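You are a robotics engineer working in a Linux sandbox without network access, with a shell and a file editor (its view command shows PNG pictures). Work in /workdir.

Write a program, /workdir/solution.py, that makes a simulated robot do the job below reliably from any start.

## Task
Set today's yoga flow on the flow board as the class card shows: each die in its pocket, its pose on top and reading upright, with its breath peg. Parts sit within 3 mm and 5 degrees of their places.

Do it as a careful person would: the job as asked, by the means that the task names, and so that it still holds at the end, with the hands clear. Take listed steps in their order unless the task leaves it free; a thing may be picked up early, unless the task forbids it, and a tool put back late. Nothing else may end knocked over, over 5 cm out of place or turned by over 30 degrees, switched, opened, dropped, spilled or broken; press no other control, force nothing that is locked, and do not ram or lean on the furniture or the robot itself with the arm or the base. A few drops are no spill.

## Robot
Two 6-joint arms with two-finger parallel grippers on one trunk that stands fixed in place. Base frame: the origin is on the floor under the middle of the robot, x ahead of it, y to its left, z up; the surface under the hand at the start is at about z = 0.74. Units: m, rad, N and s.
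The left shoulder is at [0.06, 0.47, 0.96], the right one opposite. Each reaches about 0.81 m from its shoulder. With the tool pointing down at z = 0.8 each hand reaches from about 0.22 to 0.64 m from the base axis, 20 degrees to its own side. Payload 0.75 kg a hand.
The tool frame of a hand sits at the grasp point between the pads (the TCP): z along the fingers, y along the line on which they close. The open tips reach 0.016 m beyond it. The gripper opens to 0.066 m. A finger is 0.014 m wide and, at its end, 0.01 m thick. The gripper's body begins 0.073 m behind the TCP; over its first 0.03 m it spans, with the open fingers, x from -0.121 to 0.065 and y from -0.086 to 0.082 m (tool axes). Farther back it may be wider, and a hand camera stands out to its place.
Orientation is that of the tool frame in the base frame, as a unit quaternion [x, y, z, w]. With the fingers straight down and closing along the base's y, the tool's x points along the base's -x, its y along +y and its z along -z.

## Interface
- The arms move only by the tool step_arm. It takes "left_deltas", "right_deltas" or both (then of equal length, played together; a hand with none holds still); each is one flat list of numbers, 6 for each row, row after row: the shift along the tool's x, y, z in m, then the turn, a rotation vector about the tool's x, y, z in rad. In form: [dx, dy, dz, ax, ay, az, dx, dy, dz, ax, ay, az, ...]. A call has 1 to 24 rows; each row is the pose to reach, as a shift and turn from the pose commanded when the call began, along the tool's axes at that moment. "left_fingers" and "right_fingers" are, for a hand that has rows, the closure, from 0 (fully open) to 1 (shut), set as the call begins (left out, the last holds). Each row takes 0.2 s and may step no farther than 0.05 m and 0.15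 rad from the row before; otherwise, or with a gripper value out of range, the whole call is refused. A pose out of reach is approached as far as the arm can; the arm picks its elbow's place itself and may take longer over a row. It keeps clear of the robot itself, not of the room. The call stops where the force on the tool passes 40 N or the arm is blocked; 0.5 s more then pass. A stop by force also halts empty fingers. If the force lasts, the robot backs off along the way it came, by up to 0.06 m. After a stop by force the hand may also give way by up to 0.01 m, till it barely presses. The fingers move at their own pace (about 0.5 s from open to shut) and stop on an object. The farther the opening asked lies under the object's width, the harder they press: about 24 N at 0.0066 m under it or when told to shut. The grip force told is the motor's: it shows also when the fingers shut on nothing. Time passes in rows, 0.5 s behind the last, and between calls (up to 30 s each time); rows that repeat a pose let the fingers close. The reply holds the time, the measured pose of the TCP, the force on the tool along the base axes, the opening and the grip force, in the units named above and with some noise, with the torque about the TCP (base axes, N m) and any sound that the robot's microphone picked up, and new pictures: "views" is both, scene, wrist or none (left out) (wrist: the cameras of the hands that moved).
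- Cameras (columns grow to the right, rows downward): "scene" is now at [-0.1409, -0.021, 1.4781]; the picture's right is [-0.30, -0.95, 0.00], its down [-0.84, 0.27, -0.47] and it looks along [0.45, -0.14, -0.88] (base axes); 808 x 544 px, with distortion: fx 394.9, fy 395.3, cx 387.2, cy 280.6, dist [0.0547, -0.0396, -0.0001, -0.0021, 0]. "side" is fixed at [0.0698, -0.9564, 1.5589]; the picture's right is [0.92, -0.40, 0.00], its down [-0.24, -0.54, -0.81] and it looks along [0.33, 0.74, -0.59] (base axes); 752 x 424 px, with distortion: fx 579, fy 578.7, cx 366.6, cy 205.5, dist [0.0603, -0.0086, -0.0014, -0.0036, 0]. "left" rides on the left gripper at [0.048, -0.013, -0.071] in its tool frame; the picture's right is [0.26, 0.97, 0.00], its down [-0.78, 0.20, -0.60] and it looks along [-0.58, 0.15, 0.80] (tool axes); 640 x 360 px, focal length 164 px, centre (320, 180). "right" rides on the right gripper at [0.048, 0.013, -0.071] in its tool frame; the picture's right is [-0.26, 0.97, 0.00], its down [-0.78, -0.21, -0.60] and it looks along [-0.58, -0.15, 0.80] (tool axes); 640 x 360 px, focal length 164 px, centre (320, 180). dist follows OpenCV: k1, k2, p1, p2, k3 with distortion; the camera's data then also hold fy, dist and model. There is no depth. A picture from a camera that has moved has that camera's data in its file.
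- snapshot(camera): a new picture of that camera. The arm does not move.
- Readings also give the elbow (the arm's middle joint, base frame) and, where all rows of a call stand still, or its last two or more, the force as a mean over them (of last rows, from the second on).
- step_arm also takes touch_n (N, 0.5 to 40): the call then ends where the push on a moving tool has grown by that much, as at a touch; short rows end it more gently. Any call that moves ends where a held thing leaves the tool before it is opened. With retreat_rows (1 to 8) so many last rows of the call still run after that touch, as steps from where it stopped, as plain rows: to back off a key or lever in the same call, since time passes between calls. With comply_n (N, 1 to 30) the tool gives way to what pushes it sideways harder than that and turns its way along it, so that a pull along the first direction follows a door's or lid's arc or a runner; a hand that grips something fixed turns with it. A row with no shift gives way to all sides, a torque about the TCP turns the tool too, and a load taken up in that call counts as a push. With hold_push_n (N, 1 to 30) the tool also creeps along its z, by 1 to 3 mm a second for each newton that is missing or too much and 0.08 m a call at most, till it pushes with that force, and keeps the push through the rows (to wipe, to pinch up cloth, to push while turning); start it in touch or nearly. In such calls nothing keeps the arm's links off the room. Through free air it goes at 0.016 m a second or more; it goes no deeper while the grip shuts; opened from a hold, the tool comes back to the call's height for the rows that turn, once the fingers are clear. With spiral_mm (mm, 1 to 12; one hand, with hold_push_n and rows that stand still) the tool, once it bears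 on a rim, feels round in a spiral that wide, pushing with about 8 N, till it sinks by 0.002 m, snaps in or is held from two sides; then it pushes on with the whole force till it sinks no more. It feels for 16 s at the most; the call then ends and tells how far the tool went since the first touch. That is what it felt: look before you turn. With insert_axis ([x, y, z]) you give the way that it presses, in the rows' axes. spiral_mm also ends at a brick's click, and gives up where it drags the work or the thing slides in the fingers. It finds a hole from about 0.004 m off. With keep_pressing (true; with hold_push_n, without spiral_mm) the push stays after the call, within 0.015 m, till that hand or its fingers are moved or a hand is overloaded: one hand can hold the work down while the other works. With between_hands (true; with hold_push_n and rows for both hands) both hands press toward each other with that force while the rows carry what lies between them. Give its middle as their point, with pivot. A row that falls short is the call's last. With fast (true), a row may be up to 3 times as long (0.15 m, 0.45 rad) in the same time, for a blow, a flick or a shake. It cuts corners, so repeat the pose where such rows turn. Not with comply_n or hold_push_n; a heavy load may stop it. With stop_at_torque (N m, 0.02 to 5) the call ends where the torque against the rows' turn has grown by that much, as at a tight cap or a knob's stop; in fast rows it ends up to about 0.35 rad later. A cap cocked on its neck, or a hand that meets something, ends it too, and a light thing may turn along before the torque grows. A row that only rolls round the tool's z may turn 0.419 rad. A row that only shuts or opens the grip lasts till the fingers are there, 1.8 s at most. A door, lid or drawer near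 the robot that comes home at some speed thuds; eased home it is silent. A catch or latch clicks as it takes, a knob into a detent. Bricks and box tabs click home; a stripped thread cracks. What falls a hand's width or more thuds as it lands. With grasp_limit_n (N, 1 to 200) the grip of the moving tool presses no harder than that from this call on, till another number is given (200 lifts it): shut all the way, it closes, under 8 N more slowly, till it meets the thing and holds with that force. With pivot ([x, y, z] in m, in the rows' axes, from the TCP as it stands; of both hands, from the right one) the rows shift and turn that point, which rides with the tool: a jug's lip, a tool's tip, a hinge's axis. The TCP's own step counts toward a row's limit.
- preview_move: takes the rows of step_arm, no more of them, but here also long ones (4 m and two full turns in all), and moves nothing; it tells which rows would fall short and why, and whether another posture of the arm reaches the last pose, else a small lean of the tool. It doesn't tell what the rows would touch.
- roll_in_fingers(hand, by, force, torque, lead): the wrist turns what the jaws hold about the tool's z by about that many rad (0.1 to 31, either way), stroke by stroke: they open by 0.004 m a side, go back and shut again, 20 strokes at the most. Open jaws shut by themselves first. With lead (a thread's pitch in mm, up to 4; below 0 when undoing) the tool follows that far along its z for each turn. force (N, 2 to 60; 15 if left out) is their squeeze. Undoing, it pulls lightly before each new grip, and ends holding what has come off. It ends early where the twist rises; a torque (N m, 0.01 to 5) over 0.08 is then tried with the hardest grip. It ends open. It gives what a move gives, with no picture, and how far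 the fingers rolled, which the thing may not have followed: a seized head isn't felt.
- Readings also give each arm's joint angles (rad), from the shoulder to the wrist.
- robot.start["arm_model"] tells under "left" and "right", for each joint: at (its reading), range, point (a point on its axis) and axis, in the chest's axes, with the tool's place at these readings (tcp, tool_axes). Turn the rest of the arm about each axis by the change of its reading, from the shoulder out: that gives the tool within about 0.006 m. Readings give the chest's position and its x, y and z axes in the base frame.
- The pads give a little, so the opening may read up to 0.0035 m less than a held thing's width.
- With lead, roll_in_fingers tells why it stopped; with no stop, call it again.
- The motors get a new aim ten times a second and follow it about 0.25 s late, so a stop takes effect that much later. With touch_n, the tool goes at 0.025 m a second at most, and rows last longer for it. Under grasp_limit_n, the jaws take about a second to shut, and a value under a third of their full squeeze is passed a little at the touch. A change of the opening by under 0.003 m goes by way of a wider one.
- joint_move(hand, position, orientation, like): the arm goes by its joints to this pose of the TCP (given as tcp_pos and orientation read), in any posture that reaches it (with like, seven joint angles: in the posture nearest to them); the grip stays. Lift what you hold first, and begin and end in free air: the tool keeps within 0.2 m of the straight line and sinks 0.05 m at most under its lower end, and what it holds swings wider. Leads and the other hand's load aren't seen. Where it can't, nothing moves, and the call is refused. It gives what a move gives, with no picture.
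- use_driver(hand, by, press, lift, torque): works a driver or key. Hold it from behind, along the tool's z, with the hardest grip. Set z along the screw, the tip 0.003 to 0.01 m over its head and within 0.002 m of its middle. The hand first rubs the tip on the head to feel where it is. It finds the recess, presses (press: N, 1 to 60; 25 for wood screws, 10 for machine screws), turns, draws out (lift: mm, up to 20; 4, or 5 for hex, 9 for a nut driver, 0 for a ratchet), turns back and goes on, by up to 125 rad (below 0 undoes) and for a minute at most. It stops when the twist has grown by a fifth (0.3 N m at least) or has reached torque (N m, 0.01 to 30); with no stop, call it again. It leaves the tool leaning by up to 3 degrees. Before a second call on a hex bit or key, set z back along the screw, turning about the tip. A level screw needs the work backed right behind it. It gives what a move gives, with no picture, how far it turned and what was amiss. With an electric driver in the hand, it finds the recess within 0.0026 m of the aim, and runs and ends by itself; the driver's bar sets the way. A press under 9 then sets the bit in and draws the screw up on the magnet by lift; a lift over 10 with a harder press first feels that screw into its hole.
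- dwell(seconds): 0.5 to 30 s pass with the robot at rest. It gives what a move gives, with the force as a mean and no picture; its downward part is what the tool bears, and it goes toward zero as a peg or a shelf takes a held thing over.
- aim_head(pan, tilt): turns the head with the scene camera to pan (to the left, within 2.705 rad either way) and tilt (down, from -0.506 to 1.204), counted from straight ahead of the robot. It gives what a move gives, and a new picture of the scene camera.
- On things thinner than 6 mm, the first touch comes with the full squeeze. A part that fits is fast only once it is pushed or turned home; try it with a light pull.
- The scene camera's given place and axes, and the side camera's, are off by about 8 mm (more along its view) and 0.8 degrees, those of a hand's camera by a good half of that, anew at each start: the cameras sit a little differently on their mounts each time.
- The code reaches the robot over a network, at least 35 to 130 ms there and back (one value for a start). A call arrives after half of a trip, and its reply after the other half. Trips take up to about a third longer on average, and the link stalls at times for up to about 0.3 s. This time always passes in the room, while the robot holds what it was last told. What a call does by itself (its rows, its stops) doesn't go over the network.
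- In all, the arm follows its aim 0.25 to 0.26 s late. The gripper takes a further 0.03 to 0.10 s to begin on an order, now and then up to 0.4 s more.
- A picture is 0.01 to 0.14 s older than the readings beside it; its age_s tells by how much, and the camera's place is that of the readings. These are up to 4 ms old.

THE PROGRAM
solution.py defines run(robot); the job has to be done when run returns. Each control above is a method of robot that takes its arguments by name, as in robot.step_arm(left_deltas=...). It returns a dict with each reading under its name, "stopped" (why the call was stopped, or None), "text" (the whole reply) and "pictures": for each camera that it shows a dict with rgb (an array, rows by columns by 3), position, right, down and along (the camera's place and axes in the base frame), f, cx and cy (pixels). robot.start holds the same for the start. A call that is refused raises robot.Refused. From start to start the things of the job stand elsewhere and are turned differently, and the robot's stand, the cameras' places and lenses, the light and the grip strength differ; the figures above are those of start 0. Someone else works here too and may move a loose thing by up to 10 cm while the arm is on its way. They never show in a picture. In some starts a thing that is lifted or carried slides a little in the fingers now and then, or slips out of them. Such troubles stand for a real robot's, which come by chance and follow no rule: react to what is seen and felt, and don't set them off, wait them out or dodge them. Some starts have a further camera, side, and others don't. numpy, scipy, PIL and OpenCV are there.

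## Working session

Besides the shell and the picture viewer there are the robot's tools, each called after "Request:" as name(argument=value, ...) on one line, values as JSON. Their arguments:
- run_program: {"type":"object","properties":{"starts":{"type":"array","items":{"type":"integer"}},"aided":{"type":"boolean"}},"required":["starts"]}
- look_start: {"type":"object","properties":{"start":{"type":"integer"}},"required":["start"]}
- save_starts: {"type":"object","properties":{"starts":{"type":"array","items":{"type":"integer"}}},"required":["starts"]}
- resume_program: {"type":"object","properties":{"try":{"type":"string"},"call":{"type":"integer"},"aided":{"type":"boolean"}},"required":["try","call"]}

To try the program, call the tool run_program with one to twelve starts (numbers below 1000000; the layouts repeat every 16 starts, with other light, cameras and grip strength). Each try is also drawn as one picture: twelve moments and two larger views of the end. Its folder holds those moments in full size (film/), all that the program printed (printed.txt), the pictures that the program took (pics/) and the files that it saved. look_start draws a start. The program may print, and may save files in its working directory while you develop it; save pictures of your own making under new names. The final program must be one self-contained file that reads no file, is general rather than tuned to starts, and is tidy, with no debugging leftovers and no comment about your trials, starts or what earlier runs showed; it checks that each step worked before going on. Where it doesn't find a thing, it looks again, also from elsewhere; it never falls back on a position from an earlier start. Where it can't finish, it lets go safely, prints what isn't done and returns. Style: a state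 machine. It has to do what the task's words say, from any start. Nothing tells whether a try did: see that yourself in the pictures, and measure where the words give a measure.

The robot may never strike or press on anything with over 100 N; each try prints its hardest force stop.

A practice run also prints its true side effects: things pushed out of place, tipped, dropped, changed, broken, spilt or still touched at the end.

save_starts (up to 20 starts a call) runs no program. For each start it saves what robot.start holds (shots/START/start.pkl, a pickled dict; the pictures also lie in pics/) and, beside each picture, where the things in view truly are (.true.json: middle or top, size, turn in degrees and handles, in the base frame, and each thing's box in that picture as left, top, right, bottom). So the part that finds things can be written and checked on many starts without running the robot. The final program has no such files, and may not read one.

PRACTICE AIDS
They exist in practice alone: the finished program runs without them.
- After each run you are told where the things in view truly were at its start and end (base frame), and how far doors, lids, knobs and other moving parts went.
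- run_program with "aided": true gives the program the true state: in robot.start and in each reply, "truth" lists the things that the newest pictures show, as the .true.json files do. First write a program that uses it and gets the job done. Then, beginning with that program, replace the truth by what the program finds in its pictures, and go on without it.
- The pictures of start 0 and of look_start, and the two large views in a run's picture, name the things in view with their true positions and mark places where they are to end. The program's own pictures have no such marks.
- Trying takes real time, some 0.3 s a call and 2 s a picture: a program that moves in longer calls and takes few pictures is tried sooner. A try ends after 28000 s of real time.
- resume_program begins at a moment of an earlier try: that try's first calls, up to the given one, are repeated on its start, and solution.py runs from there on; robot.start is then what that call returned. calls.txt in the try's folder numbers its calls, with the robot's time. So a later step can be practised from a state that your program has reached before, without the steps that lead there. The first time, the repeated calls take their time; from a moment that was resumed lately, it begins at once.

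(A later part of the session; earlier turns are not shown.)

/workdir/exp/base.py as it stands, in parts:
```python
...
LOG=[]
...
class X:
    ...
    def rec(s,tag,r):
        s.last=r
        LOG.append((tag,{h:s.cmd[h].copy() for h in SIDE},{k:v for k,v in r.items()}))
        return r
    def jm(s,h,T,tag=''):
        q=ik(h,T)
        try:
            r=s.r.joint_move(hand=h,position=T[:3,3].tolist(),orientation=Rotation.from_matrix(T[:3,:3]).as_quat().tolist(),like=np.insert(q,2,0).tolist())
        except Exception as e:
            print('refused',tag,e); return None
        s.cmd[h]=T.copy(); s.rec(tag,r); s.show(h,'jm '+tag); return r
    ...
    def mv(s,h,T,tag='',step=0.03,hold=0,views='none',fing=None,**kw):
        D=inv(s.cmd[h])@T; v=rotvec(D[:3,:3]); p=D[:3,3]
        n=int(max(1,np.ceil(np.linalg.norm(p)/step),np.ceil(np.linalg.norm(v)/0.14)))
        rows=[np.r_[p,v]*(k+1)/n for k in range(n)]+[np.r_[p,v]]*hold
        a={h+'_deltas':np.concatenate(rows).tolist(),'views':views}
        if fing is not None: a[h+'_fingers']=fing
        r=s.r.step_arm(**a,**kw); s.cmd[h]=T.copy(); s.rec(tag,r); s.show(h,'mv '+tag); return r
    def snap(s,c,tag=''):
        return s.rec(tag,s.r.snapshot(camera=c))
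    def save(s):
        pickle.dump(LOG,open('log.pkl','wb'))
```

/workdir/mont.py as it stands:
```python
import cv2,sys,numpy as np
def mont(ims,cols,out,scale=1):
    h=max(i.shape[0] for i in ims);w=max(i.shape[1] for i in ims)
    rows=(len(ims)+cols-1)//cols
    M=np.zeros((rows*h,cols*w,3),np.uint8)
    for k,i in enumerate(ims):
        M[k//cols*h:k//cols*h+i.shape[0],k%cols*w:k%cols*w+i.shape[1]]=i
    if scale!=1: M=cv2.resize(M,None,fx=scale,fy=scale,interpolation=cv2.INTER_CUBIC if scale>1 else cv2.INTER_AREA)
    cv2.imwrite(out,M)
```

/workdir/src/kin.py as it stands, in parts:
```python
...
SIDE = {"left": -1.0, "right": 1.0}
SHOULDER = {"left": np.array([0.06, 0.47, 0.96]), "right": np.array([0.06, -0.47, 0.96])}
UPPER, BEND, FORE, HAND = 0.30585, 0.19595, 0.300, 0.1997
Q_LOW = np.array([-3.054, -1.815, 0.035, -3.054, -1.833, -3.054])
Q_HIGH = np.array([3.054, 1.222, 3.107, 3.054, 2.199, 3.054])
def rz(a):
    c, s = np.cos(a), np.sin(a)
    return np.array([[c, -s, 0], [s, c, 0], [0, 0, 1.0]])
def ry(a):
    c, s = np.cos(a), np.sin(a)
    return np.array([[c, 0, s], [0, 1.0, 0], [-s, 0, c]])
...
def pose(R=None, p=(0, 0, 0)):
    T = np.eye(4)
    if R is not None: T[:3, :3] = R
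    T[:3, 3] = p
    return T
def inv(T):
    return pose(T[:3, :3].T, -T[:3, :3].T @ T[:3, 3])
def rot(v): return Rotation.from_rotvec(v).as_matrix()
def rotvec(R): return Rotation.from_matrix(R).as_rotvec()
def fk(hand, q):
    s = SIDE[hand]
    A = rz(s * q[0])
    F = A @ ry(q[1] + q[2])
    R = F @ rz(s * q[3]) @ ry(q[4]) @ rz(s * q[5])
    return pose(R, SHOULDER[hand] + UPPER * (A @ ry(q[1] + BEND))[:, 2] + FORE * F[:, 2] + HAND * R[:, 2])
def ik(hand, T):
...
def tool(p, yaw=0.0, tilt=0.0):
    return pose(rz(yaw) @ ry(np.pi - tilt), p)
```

```bash
cd /workdir
cat > exp/e2.py <<'E'
def run(robot):
    x=X(robot); x.show=lambda *a:None; D=np.radians; rng=np.random.default_rng(int(abs(robot.start['left_tcp_pos'][0])*1e4))
    b=[t for t in robot.start['truth'] if t['name']=='flow board'][0]; print(b)
    LOG.append(('truth',None,robot.start['truth']))
    B=pose(rz(D(b['yaw'])),b['centre'][:2]+[.766])
    park=lambda h: x.jm(h,tool([0.28,-SIDE[h]*0.45,1.05]),'park')
    park('left');park('right')
    for h in SIDE:
        n=0
        while n<22:
            over=n<14
            if over:
                p=(B@[rng.uniform(-.2,.2),rng.uniform(-.05,.05),rng.uniform(.10,.17),1])[:3]
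            else: p=np.array([rng.uniform(.27,.45),rng.uniform(-.3,.3)-SIDE[h]*.1,rng.uniform(.87,.95)])
            az=np.arctan2(*(p-SHOULDER[h])[1::-1])
            T=tool(p,az+rng.uniform(-1.3,1.3),D(rng.uniform(-10,45) if over else rng.uniform(-25,45))); q=ik(h,T)
            if q is None or (q>Q_HIGH-.08).any() or (q<Q_LOW+.08).any() or q[2]<.45 or q[4]<.3 or q[4]>1.9 or abs(q[3])>1.5: continue
            n+=1
            sg=rng.choice([-1,1],6)
            if x.jm(h,fk(h,q),'go') is None: continue
            for s in (1,-1):
                x.mv(h,fk(h,q-s*sg*.035),'pre'); 
                T0=x.cmd[h]; rows=[]
                for k in range(1,7):
                    Dk=inv(T0)@fk(h,q-s*sg*.035*(1-k/6)); rows+=list(Dk[:3,3])+list(rotvec(Dk[:3,:3]))
                r=robot.step_arm(**{h+'_deltas':rows},views='wrist' if over and s==-1 else 'none'); x.cmd[h]=fk(h,q); x.rec(('edge',h,s*sg),r)
        park(h)
    # gripper portraits
    robot.aim_head(pan=0.3,tilt=0.5)
    for i,yaw in enumerate([0.3,0.3+np.pi/2,0.3-np.pi/2]):
        x.jm('left',tool([0.3,0.13,1.16],yaw,D(0)),'portrait'); x.snap('scene','portrait')
    x.jm('left',tool([0.4,0.4,1.15],0,D(45)),'fing')
    for f in (0,.25,.5,.75,1):
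        x.mv('left',x.cmd['left'],'fing',hold=4,fing=f,views='wrist')
    x.save()
E
cat src/kin.py exp/base.py exp/e2.py > solution.py
```

```text
(no output)
```

Request:
run_program(starts=[0,2,5], aided=true)

```text
start 0: the program ran to its end; ended at 342 s after 237 calls; force stops 0; side effects: none; picture: runs/004_start0/film.png
truly, at the start (base frame, m): flow board middle [0.526, 0.035, 0.753], turned -88.0 degrees; green pose die middle [0.322, -0.107, 0.76], turned -56.0 degrees; purple pose die middle [0.3, -0.007, 0.76], turned 141.0 degrees; red pose die middle [0.372, 0.05, 0.76], turned -172.0 degrees; yellow pose die middle [0.315, 0.203, 0.76], turned 59.0 degrees; teal pose die middle [0.396, 0.185, 0.76], turned -21.0 degrees; black pose die middle [0.406, -0.091, 0.76], turned -14.0 degrees; blue breath peg middle [0.282, 0.084, 0.755], turned 177.0 degrees; orange breath peg middle [0.496, -0.279, 0.755], turned 26.0 degrees; orange breath peg middle [0.425, 0.133, 0.755], turned -14.0 degrees; blue breath peg middle [0.592, -0.233, 0.755], turned 12.0 degrees; blue breath peg middle [0.42, -0.028, 0.755], turned -143.0 degrees; orange breath peg middle [0.298, -0.295, 0.755], turned 177.0 degrees; peg holder middle [0.345, -0.2, 0.75], turned -90.0 degrees
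truly, at the end (base frame, m): flow board middle [0.526, 0.035, 0.753], turned -88.0 degrees; green pose die middle [0.322, -0.107, 0.76], turned -56.0 degrees; purple pose die middle [0.3, -0.007, 0.76], turned 141.0 degrees; red pose die middle [0.372, 0.05, 0.76], turned -172.0 degrees; yellow pose die middle [0.315, 0.203, 0.76], turned 59.0 degrees; teal pose die middle [0.396, 0.185, 0.76], turned -21.0 degrees; black pose die middle [0.406, -0.091, 0.76], turned -14.0 degrees; blue breath peg middle [0.282, 0.084, 0.755], turned 177.0 degrees; orange breath peg middle [0.496, -0.279, 0.755], turned 26.0 degrees; orange breath peg middle [0.425, 0.133, 0.755], turned -14.0 degrees; blue breath peg middle [0.592, -0.233, 0.755], turned 12.0 degrees; blue breath peg middle [0.42, -0.028, 0.755], turned -143.0 degrees; orange breath peg middle [0.298, -0.295, 0.755], turned 177.0 degrees; white petal middle [0.38, 0.439, 0.784], turned -90.0 degrees; white petal middle [0.465, 0.467, 0.784], turned -90.0 degrees; white petal middle [0.38, 0.495, 0.784], turned -90.0 degrees
{'name': 'flow board', 'centre': [0.526, 0.035, 0.753], 'size': [0.43, 0.13, 0.026], 'yaw': -88.0, 'tilt': 0, 'foot_top_z': [0.74, 0.766]}

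start 2: the program ran to its end; ended at 349 s after 237 calls; force stops 0; side effects: none; picture: runs/004_start2/film.png
truly, at the start (base frame, m): flow board middle [0.578, 0.035, 0.753], turned -88.0 degrees; green pose die middle [0.364, -0.008, 0.76], turned -67.0 degrees; purple pose die middle [0.342, 0.267, 0.76], turned -160.0 degrees; red pose die middle [0.385, 0.063, 0.76], turned -155.0 degrees; yellow pose die middle [0.461, 0.266, 0.76], turned -68.0 degrees; teal pose die middle [0.321, 0.185, 0.76], turned -18.0 degrees; black pose die middle [0.436, -0.028, 0.76], turned 0.0 degrees; blue breath peg middle [0.523, -0.22, 0.755], turned -67.0 degrees; orange breath peg middle [0.46, -0.217, 0.755], turned 128.0 degrees; orange breath peg middle [0.312, 0.13, 0.755], turned -125.0 degrees; blue breath peg middle [0.42, -0.081, 0.755], turned -9.0 degrees; blue breath peg middle [0.469, 0.13, 0.755], turned -69.0 degrees; orange breath peg middle [0.349, -0.225, 0.755], turned 7.0 degrees; peg holder middle [0.395, -0.15, 0.75], turned -90.0 degrees
truly, at the end (base frame, m): flow board middle [0.578, 0.035, 0.753], turned -88.0 degrees; green pose die middle [0.364, -0.008, 0.76], turned -67.0 degrees; purple pose die middle [0.342, 0.267, 0.76], turned -160.0 degrees; red pose die middle [0.385, 0.063, 0.76], turned -155.0 degrees; yellow pose die middle [0.461, 0.266, 0.76], turned -68.0 degrees; teal pose die middle [0.321, 0.185, 0.76], turned -18.0 degrees; black pose die middle [0.436, -0.028, 0.76], turned 0.0 degrees; blue breath peg middle [0.523, -0.22, 0.755], turned -67.0 degrees; orange breath peg middle [0.46, -0.217, 0.755], turned 128.0 degrees; orange breath peg middle [0.312, 0.13, 0.755], turned -125.0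 degrees; blue breath peg middle [0.42, -0.081, 0.755], turned -9.0 degrees; blue breath peg middle [0.469, 0.13, 0.755], turned -69.0 degrees; orange breath peg middle [0.349, -0.225, 0.755], turned 7.0 degrees; white petal middle [0.43, 0.489, 0.784], turned -90.0 degrees; white petal middle [0.43, 0.545, 0.784], turned -90.0 degrees; white petal middle [0.515, 0.517, 0.784], turned -90.0 degrees
{'name': 'flow board', 'centre': [0.578, 0.035, 0.753], 'size': [0.43, 0.13, 0.026], 'yaw': -88.0, 'tilt': 0, 'foot_top_z': [0.74, 0.766]}

start 5: the program ran to its end; ended at 341 s after 237 calls; force stops 0; side effects: none; picture: runs/004_start5/film.png
truly, at the start (base frame, m): flow board middle [0.538, -0.067, 0.753], turned 98.0 degrees; green pose die middle [0.326, -0.091, 0.76], turned -85.0 degrees; purple pose die middle [0.472, 0.225, 0.76], turned -72.0 degrees; red pose die middle [0.377, 0.091, 0.76], turned 166.0 degrees; yellow pose die middle [0.397, 0.183, 0.76], turned 67.0 degrees; teal pose die middle [0.284, 0.156, 0.76], turned 14.0 degrees; black pose die middle [0.37, -0.028, 0.76], turned 0.0 degrees; blue breath peg middle [0.295, 0.087, 0.755], turned 11.0 degrees; orange breath peg middle [0.34, -0.295, 0.755], turned 1.0 degrees; orange breath peg middle [0.41, -0.107, 0.755], turned -45.0 degrees; blue breath peg middle [0.264, -0.088, 0.755], turned 17.0 degrees; blue breath peg middle [0.302, -0.279, 0.755], turned 41.0 degrees; orange breath peg middle [0.301, -0.042, 0.755], turned -174.0 degrees; peg holder middle [0.345, -0.2, 0.75], turned -90.0 degrees; white petal middle [0.38, 0.439, 0.784], turned -90.0 degrees
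truly, at the end (base frame, m): flow board middle [0.538, -0.067, 0.753], turned 98.0 degrees; green pose die middle [0.326, -0.091, 0.76], turned -85.0 degrees; purple pose die middle [0.472, 0.225, 0.76], turned -72.0 degrees; red pose die middle [0.377, 0.091, 0.76], turned 166.0 degrees; yellow pose die middle [0.397, 0.183, 0.76], turned 67.0 degrees; teal pose die middle [0.284, 0.156, 0.76], turned 14.0 degrees; black pose die middle [0.37, -0.028, 0.76], turned 0.0 degrees; blue breath peg middle [0.295, 0.087, 0.755], turned 11.0 degrees; orange breath peg middle [0.34, -0.295, 0.755], turned 1.0 degrees; orange breath peg middle [0.41, -0.107, 0.755], turned -45.0 degrees; blue breath peg middle [0.264, -0.088, 0.755], turned 17.0 degrees; blue breath peg middle [0.302, -0.279, 0.755], turned 41.0 degrees; orange breath peg middle [0.301, -0.042, 0.755], turned -174.0 degrees; white petal middle [0.38, 0.439, 0.784], turned -90.0 degrees; white petal middle [0.465, 0.467, 0.784], turned -90.0 degrees; white petal middle [0.38, 0.495, 0.784], turned -90.0 degrees
{'name': 'flow board', 'centre': [0.538, -0.067, 0.753], 'size': [0.43, 0.13, 0.026], 'yaw': 98.0, 'tilt': 0, 'foot_top_z': [0.74, 0.766]}
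```

```bash
cd /workdir; ls runs
```

```text
002_start4
003_start0
004_start0
004_start2
004_start5
```

```bash
cd /workdir; cat > t6.py <<'E'
import sys; sys.path.insert(0,'src')
from kin import *
from mont import *
import pickle
np.set_printoptions(precision=1,suppress=True,linewidth=200,sign=' ')
def rd(r,h): return pose(Rotation.from_quat(r[h+'_orientation']).as_matrix(), r[h+'_tcp_pos'])
def feats(h,q):
    s=SIDE[h]; A=rz(s*q[0]); F=A@ry(q[1]+q[2]); G=F@rz(s*q[3]); R=fk(h,q)[:3,:3]
    ax=[s*A[:,2],A[:,1],A[:,1],s*F[:,2],G[:,1],s*R[:,2]]
    U=(A@ry(q[1]+BEND))[:,2]
    out=[]
    for j in range(6):
        m=lambda v:-np.cross(v,[0,0,-1.])@ax[j]
        out.append([m(U)*(j==1),m(F[:,2])*(j<3),m(R[:,2]),m(R[:,0])])
    return np.array(out)
for st in (0,2,5):
    L=pickle.load(open(f'runs/004_start{st}/log.pkl','rb'))
    for h in SIDE:
        E=[(t,c,r) for t,c,r in L if isinstance(t,tuple) and t[1]==h]
        Q=[];S=[];Fr=[]
        for a,b in zip(E[::2],E[1::2]):
            qc=ik(h,a[1][h]); ea=qc-ik(h,rd(a[2],h)); eb=qc-ik(h,rd(b[2],h))
            Q.append(feats(h,qc)); S.append((ea+eb)/2); Fr.append((ea-eb)/2*a[0][2])
        Q,S,Fr=np.array(Q),np.array(S)*1e3,np.array(Fr)*1e3
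        print(st,h)
        for j in range(6):
            A=np.c_[Q[:,j],np.ones(len(Q))]; w=np.linalg.lstsq(A.T@A+1e-3*np.eye(5),A.T@S[:,j],rcond=None)[0]; p=A@w
            A2=np.c_[np.abs(A[:,:4]@w[:4]),np.ones(len(Q))]; w2=np.linalg.lstsq(A2,Fr[:,j],rcond=None)[0]
            print('  j',j,'sag',w,'mean %.1f rms %.1f'%(S[:,j].mean(),(p-S[:,j]).std()),'fric mean %.1f sd %.1f'%(Fr[:,j].mean(),Fr[:,j].std()),'slope %.2f + %.1f rms %.1f'%(*w2,(A2@w2-Fr[:,j]).std()))
L=pickle.load(open(f'runs/004_start2/log.pkl','rb'))
mont([r['pictures']['scene']['rgb'][...,::-1] for t,c,r in L if t=='portrait']+[r['pictures']['left']['rgb'][...,::-1] for t,c,r in L if t=='fing' and r['pictures']][-1:],2,'v/a.png')
E
python3 t6.py
```

```text
0 left
  j 0 sag [ 0.  0.  0.  0.  0.] mean 0.0 rms 1.1 fric mean 4.7 sd 1.0 slope 0.00 + 4.7 rms 1.0
  j 1 sag [ 12.7  27.4   5.9   0.4  13.6] mean -21.7 rms 1.5 fric mean 12.3 sd 2.8 slope 0.50 + -5.5 rms 2.0
  j 2 sag [  0.   -4.6  -0.9  -0.9 -13.1] mean -9.2 rms 2.2 fric mean 5.5 sd 2.9 slope -2.41 + 14.9 rms 2.8
  j 3 sag [ 0.   0.  10.5 -0.3 -0.9] mean -0.3 rms 2.2 fric mean 3.0 sd 2.1 slope 0.24 + 2.4 rms 2.0
  j 4 sag [ 0.   0.  10.7  0.2 -0.4] mean -1.2 rms 2.2 fric mean 1.8 sd 2.9 slope 0.15 + 1.5 rms 2.9
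  j 5 sag [ 0.   0.   0.   0.   0.3] mean 0.3 rms 3.2 fric mean 4.7 sd 2.7 slope 0.00 + 4.7 rms 2.7
0 right
  j 0 sag [ 0.   0.   0.   0.  -0.1] mean -0.1 rms 0.9 fric mean 4.4 sd 1.1 slope 0.00 + 4.4 rms 1.1
  j 1 sag [14.8  0.7  2.4 -2.2 -9.4] mean -22.4 rms 1.2 fric mean 14.0 sd 3.4 slope 0.67 + 5.2 rms 2.9
  j 2 sag [ 0.  10.5 -2.6 -0.9 -0.2] mean -10.2 rms 2.7 fric mean 7.0 sd 4.8 slope -0.12 + 8.3 rms 4.8
  j 3 sag [ 0.   0.   8.7 -0.6  0.6] mean 0.5 rms 2.2 fric mean 2.8 sd 2.3 slope 0.27 + 2.2 rms 2.3
  j 4 sag [ 0.   0.   9.9  1.7  0.7] mean 0.2 rms 2.7 fric mean 1.8 sd 3.4 slope 0.97 + 0.4 rms 3.2
  j 5 sag [ 0.   0.  -0.   0.  -0.4] mean -0.4 rms 2.7 fric mean 5.7 sd 1.8 slope 0.00 + 5.7 rms 1.8
2 left
  j 0 sag [ 0.   0.   0.   0.   0.1] mean 0.1 rms 0.9 fric mean 3.8 sd 1.1 slope 0.00 + 3.8 rms 1.1
  j 1 sag [13.4 11.1 -1.8  0.9 -2.4] mean -21.0 rms 2.2 fric mean 12.6 sd 3.1 slope 0.47 + 3.8 rms 2.3
  j 2 sag [ 0.  16.5  9.9 -1.7  7.6] mean -11.0 rms 4.5 fric mean 6.6 sd 4.1 slope -0.20 + 10.3 rms 4.1
  j 3 sag [ 0.   0.   7.7 -0.2 -0.1] mean 0.4 rms 1.5 fric mean 2.7 sd 2.3 slope 0.13 + 2.5 rms 2.2
  j 4 sag [ 0.   0.  -1.9  1.7 -0.8] mean 0.4 rms 2.7 fric mean 1.0 sd 3.2 slope 1.57 + -1.0 rms 3.1
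  j 5 sag [ 0.   0.  -0.  -0.   0.1] mean 0.1 rms 1.8 fric mean 4.8 sd 2.8 slope 0.00 + 4.8 rms 2.8
2 right
  j 0 sag [ 0.  0.  0.  0. -0.] mean -0.0 rms 1.0 fric mean 4.3 sd 1.2 slope 0.00 + 4.3 rms 1.2
  j 1 sag [12.  10.6  4.8 -0.6 -0.8] mean -21.9 rms 2.7 fric mean 13.1 sd 3.7 slope 0.61 + 0.4 rms 2.9
  j 2 sag [ 0.  28.7 -0.7  4.8 12.5] mean -11.8 rms 4.6 fric mean 3.5 sd 5.2 slope -1.24 + 33.6 rms 4.9
  j 3 sag [ 0.   0.   7.2  0.   0.2] mean 0.9 rms 1.8 fric mean 3.2 sd 2.2 slope -0.00 + 3.2 rms 2.2
  j 4 sag [ 0.   0.   2.4 -3.2  2.3] mean 0.1 rms 3.5 fric mean 0.5 sd 3.7 slope 1.87 + -4.0 rms 3.3
  j 5 sag [ 0.  0. -0. -0.  0.] mean 0.0 rms 2.2 fric mean 4.6 sd 2.6 slope 0.00 + 4.6 rms 2.6
5 left
  j 0 sag [ 0.   0.   0.   0.   0.4] mean 0.4 rms 1.1 fric mean 5.4 sd 1.1 slope 0.00 + 5.4 rms 1.1
  j 1 sag [13.5 18.6  2.4 -0.   6.3] mean -20.0 rms 1.7 fric mean 12.7 sd 2.7 slope 0.42 + 1.7 rms 1.9
  j 2 sag [  0.   24.8   4.2   0.1  13.6] mean -10.7 rms 2.9 fric mean 6.6 sd 3.5 slope -1.09 + 33.1 rms 3.0
  j 3 sag [ 0.   0.   6.3 -0.6  0.5] mean 1.4 rms 3.9 fric mean 3.0 sd 2.3 slope -0.25 + 3.4 rms 2.3
  j 4 sag [ 0.   0.   4.4 -0.   0.4] mean -0.7 rms 2.4 fric mean 2.1 sd 3.0 slope -0.63 + 2.8 rms 3.0
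  j 5 sag [ 0.   0.  -0.   0.   0.1] mean 0.1 rms 4.4 fric mean 3.8 sd 3.6 slope 0.00 + 3.8 rms 3.6
5 right
  j 0 sag [ 0.   0.   0.   0.   0.1] mean 0.1 rms 0.8 fric mean 5.0 sd 0.8 slope 0.00 + 5.0 rms 0.8
  j 1 sag [ 22.6 -20.3   6.8   1.3 -24.5] mean -21.0 rms 1.2 fric mean 13.3 sd 2.7 slope -0.40 + 15.1 rms 1.9
  j 2 sag [ 0.   1.7 -6.6 -1.9 -8.5] mean -9.6 rms 2.9 fric mean 7.3 sd 3.1 slope 0.10 + 7.2 rms 3.1
  j 3 sag [ 0.   0.   7.8  0.5 -0.1] mean -0.7 rms 2.0 fric mean 2.2 sd 1.7 slope 0.20 + 1.8 rms 1.7
  j 4 sag [  0.    0.   16.    2.5   0.5] mean -1.1 rms 2.9 fric mean 1.0 sd 3.0 slope 0.11 + 0.7 rms 3.0
  j 5 sag [ 0.  0. -0.  0.  1.] mean 1.0 rms 3.0 fric mean 5.3 sd 2.3 slope 0.00 + 5.3 rms 2.3Traceback (most recent call last):
  File "/workdir/t6.py", line 31, in <module>
    mont([r['pictures']['scene']['rgb'][...,::-1] for t,c,r in L if t=='portrait']+[r['pictures']['left']['rgb'][...,::-1] for t,c,r in L if t=='fing' and r['pictures']][-1:],2,'v/a.png')
          ~~~~~~~~~~~~~^^^^^^^^^
KeyError: 'scene'
```

View /workdir/v/a.png

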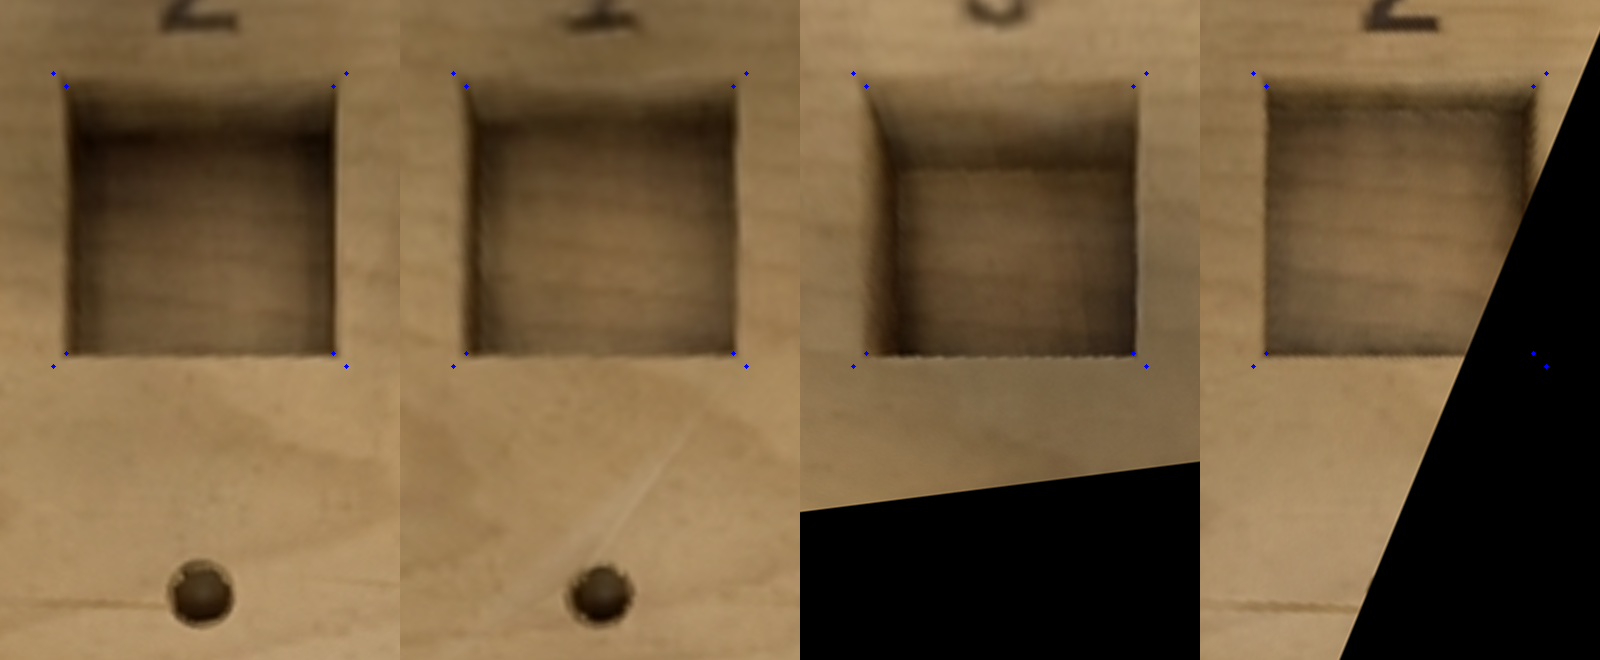

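```bash
cd /workdir; cat > t7.py <<'E'
from mont import *
import pickle
L=pickle.load(open(f'runs/004_start2/log.pkl','rb'))
mont([r['pictures']['scene']['rgb'][...,::-1] for t,c,r in L if t=='portrait' and r['pictures']]+[r['pictures']['left']['rgb'][...,::-1] for t,c,r in L if t=='fing' and r['pictures']][-1:],2,'v/a.png')
print([r['left_width'] for t,c,r in L if t=='fing'])
E
python3 t7.py
```

```text
[0.066, 0.066, 0.05, 0.0329, 0.0169, 0.0001]
```

View /workdir/v/a.png

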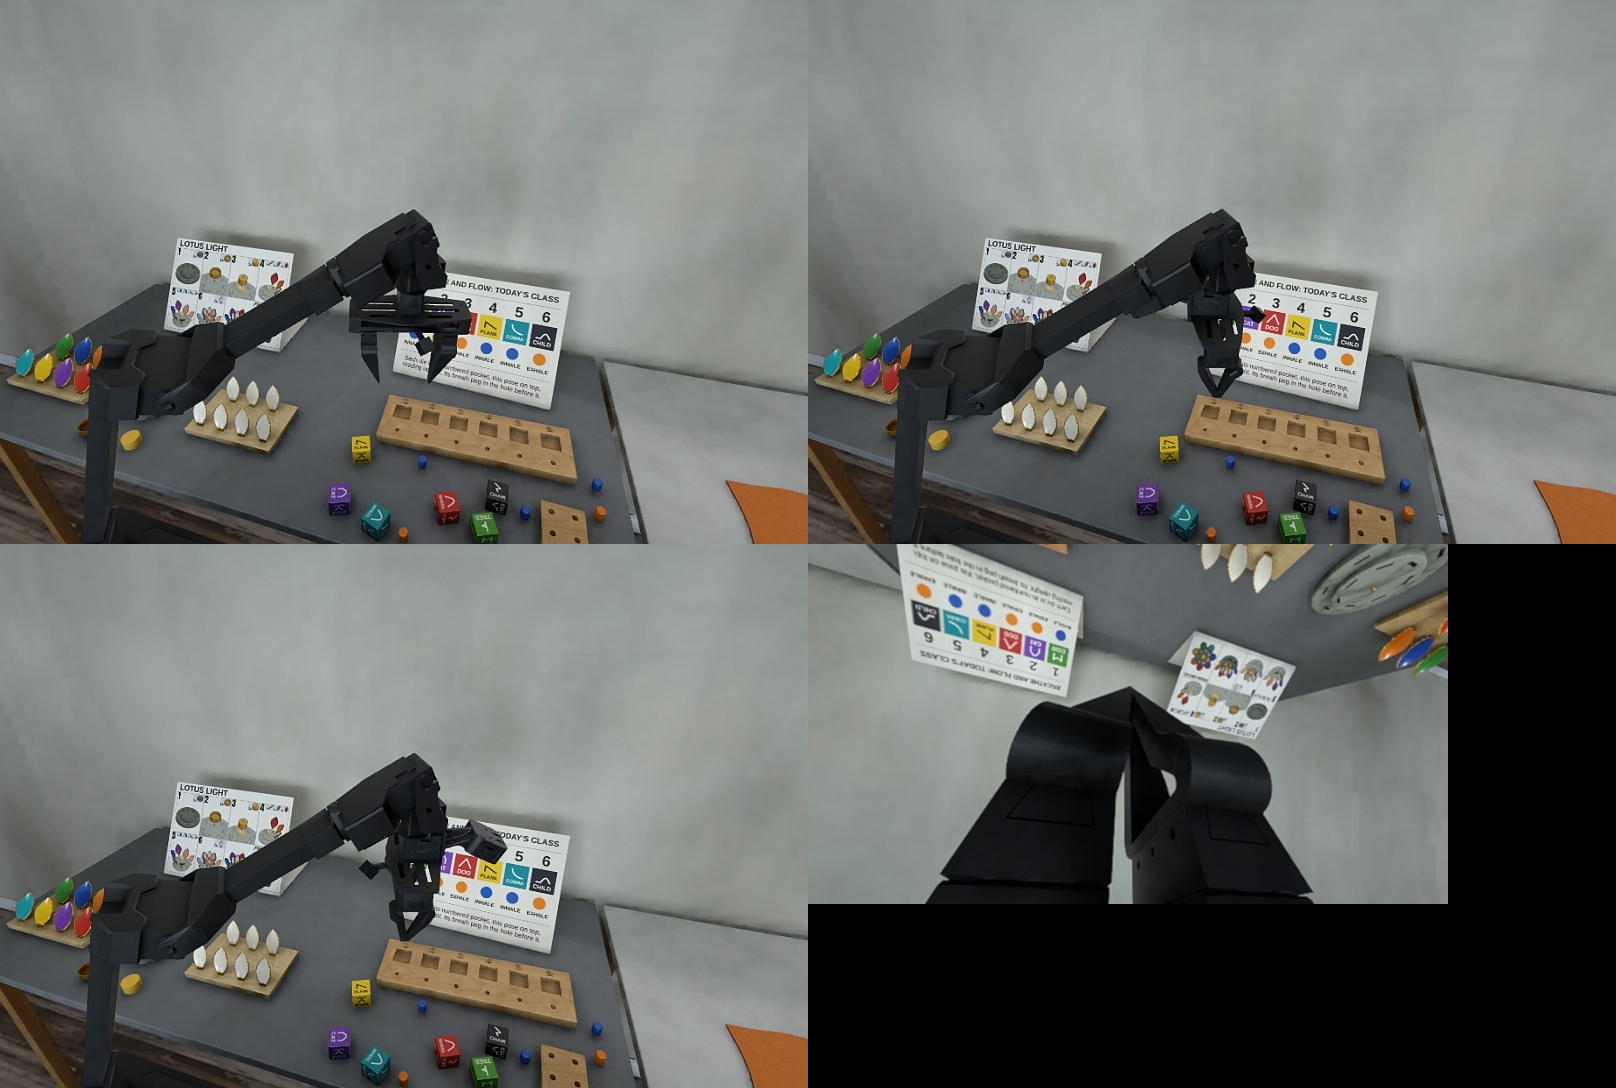

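```bash
cd /workdir; cat > t7.py <<'E'
from mont import *
import pickle
L=pickle.load(open(f'runs/004_start2/log.pkl','rb'))
I=[r['pictures']['left']['rgb'][...,::-1] for t,c,r in L if t=='fing' and r['pictures']]
g=lambda i:(255*(i/255.)**.55).astype(np.uint8)
ims=[]
for k in (0,2):
    a=cv2.resize(g(I[k])[110:360],None,fx=2.6,fy=2.6,interpolation=cv2.INTER_CUBIC); ims.append(a)
mont(ims,1,'v/a.png')
E
python3 t7.py
```

```text
(no output)
```

View /workdir/v/a.png

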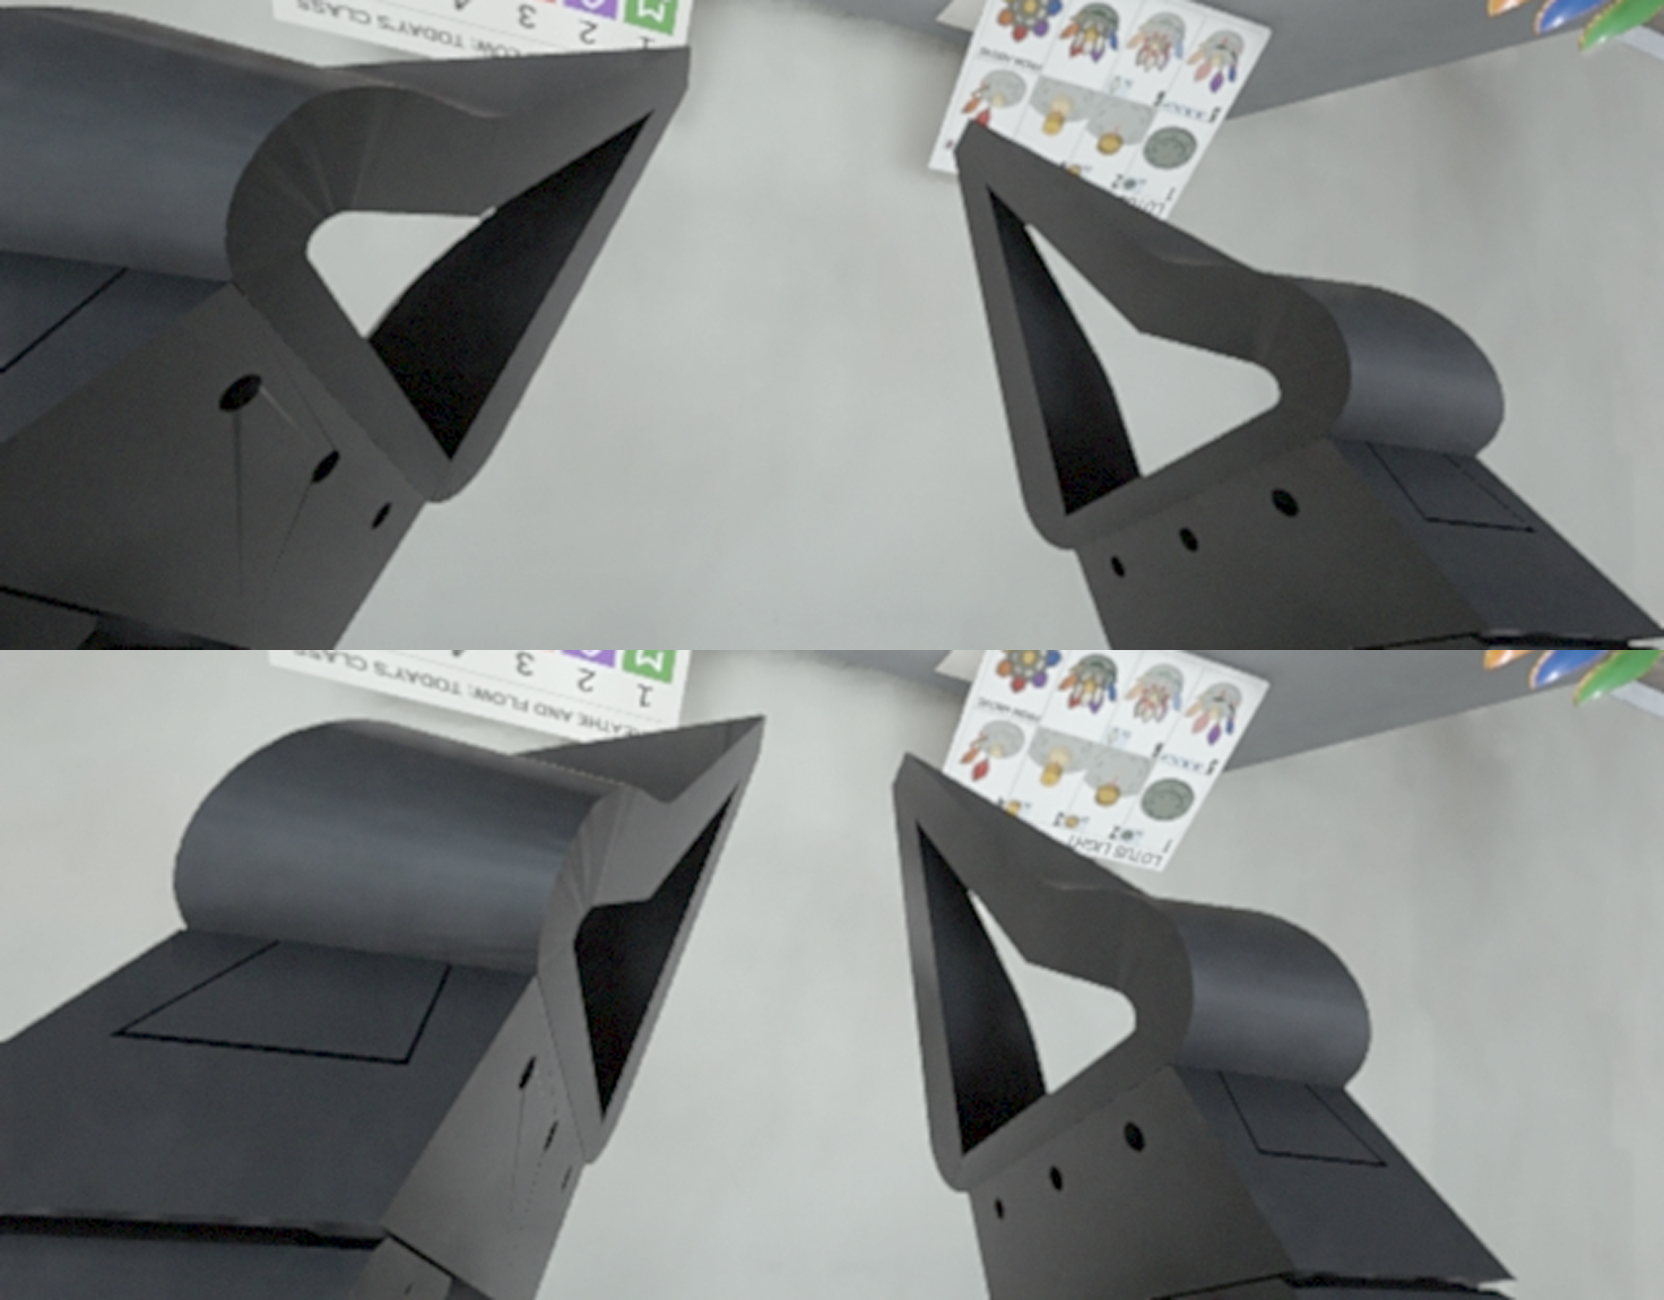

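```bash
cd /workdir; cat > t8.py <<'E'
import sys; sys.path.insert(0,'src')
from kin import *
from scipy.optimize import least_squares
np.set_printoptions(precision=1,suppress=True,linewidth=200,sign=' ')
P=dict(A=[(690,46),(973,119),(765,715),(908,752)],B=[(688,88),(954,152),(758,752),(893,789)],C=[(655,110),(987,184),None,(917,820)],
D=[(232,283),(1327,437),(538,972),(1168,1064)],E=[(452,462),(1066,516),(603,1120),(962,1157)],H1=[(239,393),(1284,501),(527,1072),(1133,1136)],H2=[(326,467),(1188,539),(550,1135),(1056,1178)],
H3=[(382,516),(1118,567),(566,1178),(999,1209)],G=[None,(1476,455),(185,929),(1343,1087)],I=[None,(1485,632),(385,1235),(1292,1272)],K=[(428,499),(1074,549),(585,1162),(966,1191)],M=[(505,118),(1160,262),(668,802),(1042,884)])
Rc=np.array([[.2567,.9665,0],[-.7754,.2060,-.5970],[-.5770,.1533,.8022]]).T
U,_,V=np.linalg.svd(Rc);Rc=U@V
def pr(x,X): 
    Y=(X-x[:3])@(Rc@rot(x[3:6])); return Y[:2]/Y[2]*163.5+[319.5,179.5]
def res(x):
    r=[]
    for i,(k,v) in enumerate(P.items()):
        p=x[6+3*i:9+3*i]
        for j,u in enumerate(v):
            if u is None: continue
            w=[.066,.033][j//2]; sg=[-1,1][j%2]
            uv=(np.array(u)-[0,650*(j//2)]+.5)/2.6-.5+[0,110]
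            r+=list(pr(x,np.array([p[0],sg*(w/2+p[1]),p[2]]))-uv)
    r+=[(x[8]-.016)*1e5,(x[6]+x[9])*1e5,(x[8]-x[11])*1e4]+list(x[3:6]*50)
    return np.array(r)
s=least_squares(res,np.r_[.048,-.0127,-.071,0,0,0,np.zeros(3*len(P))],x_scale='jac')
print(s.x[:6]*1e3,np.abs(s.fun).max(),s.fun.std())
for i,k in enumerate(P): print(k,s.x[6+3*i:9+3*i]*1e3)
x=s.x; R=Rc@rot(x[3:6])
def back(u,j,plane):
    uv=(np.array(u)-[0,650*(j//2)]+.5)/2.6-.5+[0,110]; d=R@np.r_[(uv-[319.5,179.5])/163.5,1]; w=[.066,.033][j//2]; sg=[-1,1][j%2]
    t=(sg*(w/2+plane)-x[1])/d[1]; return (x[:3]+t*d)*1e3
for u in [(600,250),(520,400),(480,465),(440,502),(226,240),(260,150),(320,100),(400,87)]: print(u,back(u,0,0))
for u in [(985,330),(1022,490),(1040,540)]: print(u,back(u,1,0))
E
python3 t8.py
```

```text
[ 42.8 -12.5 -74.   -2.3   8.2   0.4] 1.9489547909569183 0.565589572026207
A [  4.9   0.2  16. ]
B [-4.9  0.1 16. ]
C [-1.4  1.5 -1.9]
D [ 14.8   8.  -57.5]
E [-21.2   7.1 -53.9]
H1 [  7.6   8.2 -60.4]
H2 [ -4.4   8.  -60.4]
H3 [-16.    7.7 -60.5]
G [ 14.6  26.9 -57.4]
I [ 14.2   7.9 -69.6]
K [-23.    7.7 -57.2]
M [ 14.7   5.7 -36.4]
(600, 250) [ -9.4 -33.  -30.2]
(520, 400) [-11.5 -33.  -50.8]
(480, 465) [-10.9 -33.  -57.3]
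(440, 502) [ -7.3 -33.  -61.3]
(226, 240) [ 24.6 -33.  -61.4]
(260, 150) [ 27.3 -33.  -58.8]
(320, 100) [ 28.2 -33.  -55.8]
(400, 87) [ 26.9 -33.  -51.7]
(985, 330) [-16.1  33.  -27.9]
(1022, 490) [-19.7  33.  -51.8]
(1040, 540) [-19.2  33.  -57.6]
```

```bash
cd /workdir
cat > src/vis0.py <<'E'
import cv2
from scipy.ndimage import map_coordinates

BOARD_HALF = np.array([0.215, 0.065, 0.013])
PITCH, POCKET_V, HOLE_V, POCKET_HALF, HOLE_R = 0.068, 0.016, -0.040, 0.0205, 0.0048
MOUNT_R = {h: cv2.Rodrigues(cv2.Rodrigues(np.array([[-s*.2567,.9665,0],[-.7754,-s*.2060,-.5970],[-.5770,-s*.1533,.8022]]).T)[0])[0] for h,s in SIDE.items()}
MOUNT = {h: pose(MOUNT_R[h],[0.048,s*0.0128,-0.071]) for h,s in SIDE.items()}

def apply(T, X): return X @ T[:3, :3].T + T[:3, 3]
def twist(x): return pose(rot(x[3:]), x[:3])
def untwist(T): return np.r_[T[:3, 3], rotvec(T[:3, :3])]
def unit(v): return v / (np.linalg.norm(v, axis=-1, keepdims=True) + 1e-12)
def sample(img, uv):
    flat = uv.reshape(-1, 1, 2).astype(np.float32)
    out = [cv2.remap(img, part, None, cv2.INTER_LINEAR, borderMode=cv2.BORDER_REPLICATE) for part in np.array_split(flat, len(flat)//30000+1)]
    return np.concatenate(out).reshape(uv.shape[:-1] + img.shape[2:])
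E
cat > t9.py <<'E'
import sys; exec(open('src/kin.py').read()); exec(open('src/vis0.py').read())
from mont import *
import pickle
from scipy.optimize import least_squares
np.set_printoptions(precision=1,suppress=True,linewidth=200,sign=' ')
# finger silhouettes from 32 start pictures -> mean finger outline in the nominal frame
ims=[]
for h in SIDE:
    acc=[]
    for s in range(16):
        p=pickle.load(open(f'shots/{s}/start.pkl','rb'))['pictures'][h]
        acc.append(p['rgb'][120:200,220:420,::-1])
    ims+=acc
mont(ims,8,'v/a.png')
E
python3 t9.py
```

```text
(no output)
```

View /workdir/v/a.png

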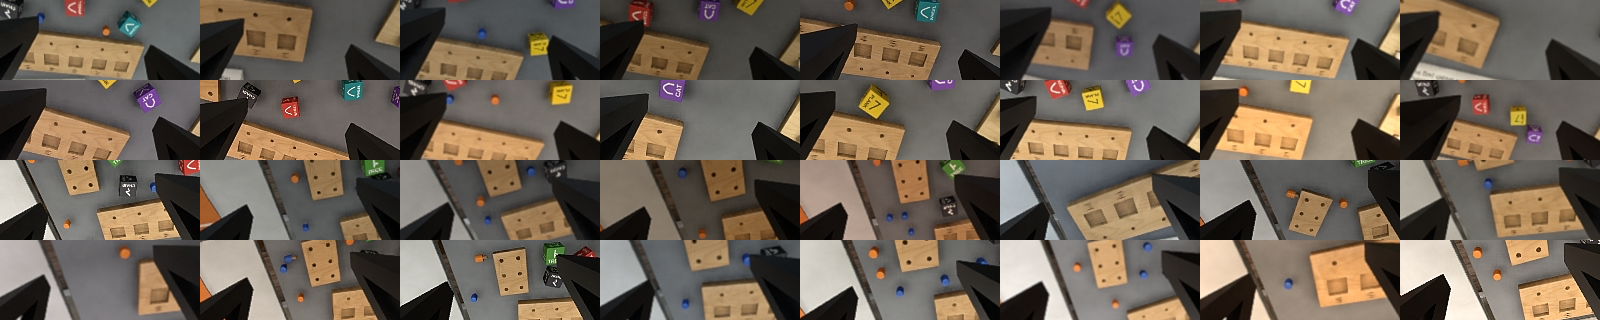

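```bash
cd /workdir; cat > t9.py <<'E'
import sys; exec(open('src/kin.py').read()); exec(open('src/vis0.py').read())
from mont import *
import pickle
from scipy.optimize import least_squares
np.set_printoptions(precision=1,suppress=True,linewidth=200,sign=' ')
L=pickle.load(open(f'runs/004_start2/log.pkl','rb'))
data=[('c','left',r['pictures']['left']['rgb'],w) for (t,c,r),w in zip([l for l in L if l[0]=='fing' and l[2]['pictures']],[.066,.0495,.033,.0165])]
for s in range(16):
    d=pickle.load(open(f'shots/{s}/start.pkl','rb'))
    for h in SIDE: data.append(((s,h),h,d['pictures'][h]['rgb'],.066))
keys=list(dict.fromkeys(d[0] for d in data))
def segs(g):
    A=np.array([g[0]+g[1],0,g[2]]);B=np.array([g[0]-g[1],0,g[2]])
    return [(A,B,4,.25,.75),(B,np.array([g[3],g[4],-.04]),14,.08,.9),(np.array([g[5],g[6],-.02]),A,12,.1,.92)]
def pts(g,w):
    X=[];D=[]
    for sg in (-1,1):
        for a,b,n,t0,t1 in segs(g):
            t=np.linspace(t0,t1,n)[:,None]; X.append((a+(b-a)*t+[0,w/2,0])*[1,sg,1]); D.append(np.tile((b-a)*[1,sg,1]*sg,(n,1)))
    return np.concatenate(X),np.concatenate(D)
def pr(h,x,X):
    Y=apply(inv(MOUNT[h]@twist(x)),X); return Y[:,:2]/Y[:,2:]*163.5+[320,180]
def nrm(h,x,X,D):
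    t=unit(pr(h,x,X+D*1e-3)-pr(h,x,X)); return np.c_[t[:,1],-t[:,0]]
g=np.array([.004,.0049,.016,-.018,.006,.016,.016])
X0={}
G=[cv2.GaussianBlur(np.log(d[2].astype(np.float32).mean(2)+12),(0,0),.8) for d in data]
grid=np.stack(np.meshgrid(*[np.arange(-9,9.1,1)*1e-3]*3),-1).reshape(-1,3)
for d,im in zip(data,G):
    if d[0] in X0: continue
    X,D=pts(g,d[3]); n=nrm(d[1],np.zeros(6),X,D); Y=apply(inv(MOUNT[d[1]]),X)[None]-grid[:,None]; uv=Y[...,:2]/Y[...,2:]*163.5+[320,180]
    sc=np.clip(sample(im,uv+2*n)-sample(im,uv-2*n),-.5,.7).mean(1); X0[d[0]]=np.r_[grid[sc.argmax()],0,0,0]
for R in (4,3,2,2):
    M=[]
    for d,im in zip(data,G):
        X,D=pts(g,d[3]); a=pr(d[1],X0[d[0]],X); n=nrm(d[1],X0[d[0]],X,D); o=np.arange(-R-.5,R+.51,.25)
        v=np.exp(sample(im,a[:,None]+o[None,:,None]*n[:,None])); gr=v[:,4:]-v[:,:-4]; i=gr.argmax(1); ok=(gr.max(1)>4)&(i>0)&(i<gr.shape[1]-1)
        M.append((ok,a+o[2:-2][i][:,None]*n,n))
    def res(x):
        gg=g+x[:7]; xs={k:X0[k]+x[7+6*i:13+6*i] for i,k in enumerate(keys)}
        r=[((pr(d[1],xs[d[0]],pts(gg,d[3])[0])-m[1])*m[2]).sum(1)[m[0]] for d,m in zip(data,M)]
        return np.concatenate(r+[xs[k]*[100,100,100,50,50,50] for k in keys])
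    s=least_squares(res,np.zeros(7+6*len(keys)),loss='soft_l1',f_scale=.4,x_scale='jac',max_nfev=8)
    g=g+s.x[:7]
    for i,k in enumerate(keys): X0[k]=X0[k]+s.x[7+6*i:13+6*i]
    print(g*1e3,np.median(np.abs(s.fun)),np.mean([m[0].mean() for m in M]))
A=np.array([np.r_[MOUNT_R[k[1] if k!='c' else 'left']@X0[k][:3],X0[k][3:]] for k in keys])*1e3
print(A.mean(0),A.std(0)); print(A[:9])
E
python3 t9.py
```

```text
[  3.2   5.2  15.3 -16.7   5.9  16.1  16.5] 0.7274729771898516 0.24444444444444452
[  2.9   5.2  15.2 -16.4   5.9  16.4  17.2] 0.6410311272566451 0.22685185185185183
[  4.2   5.   16.1 -12.7   4.7  17.9  18.4] 0.4017983048711743 0.18379629629629632
[ 7.2  4.9 18.  -8.4  4.1 22.  17.8] 0.3718935812773465 0.18657407407407411
[ 0.2 -2.9  0.9  3.2 -1.2  1.1] [  7.4   5.3   4.5  21.1   8.6  12.4]
[[ -3.9  -8.2  -1.4   5.   20.4  23.3]
 [  0.8  -6.9  -5.9  -2.3  -1.3  15.9]
 [ -4.    6.2  -0.4   2.7  -1.5   5.1]
 [ -1.9  -6.5  -6.1   3.5  -1.6 -16.5]
 [ -3.7  -5.4   2.1   0.6  -2.5   0.4]
 [ -4.   -5.4  -0.4   0.3  -0.1   3. ]
 [ -6.6  -2.3   4.8 -15.6  -4.2 -24.5]
 [ -7.3  -0.9   6.7  -2.  -14.7  -6.9]
 [ -1.7  -9.2  -3.3  -1.4  -1.2   0.4]]
```

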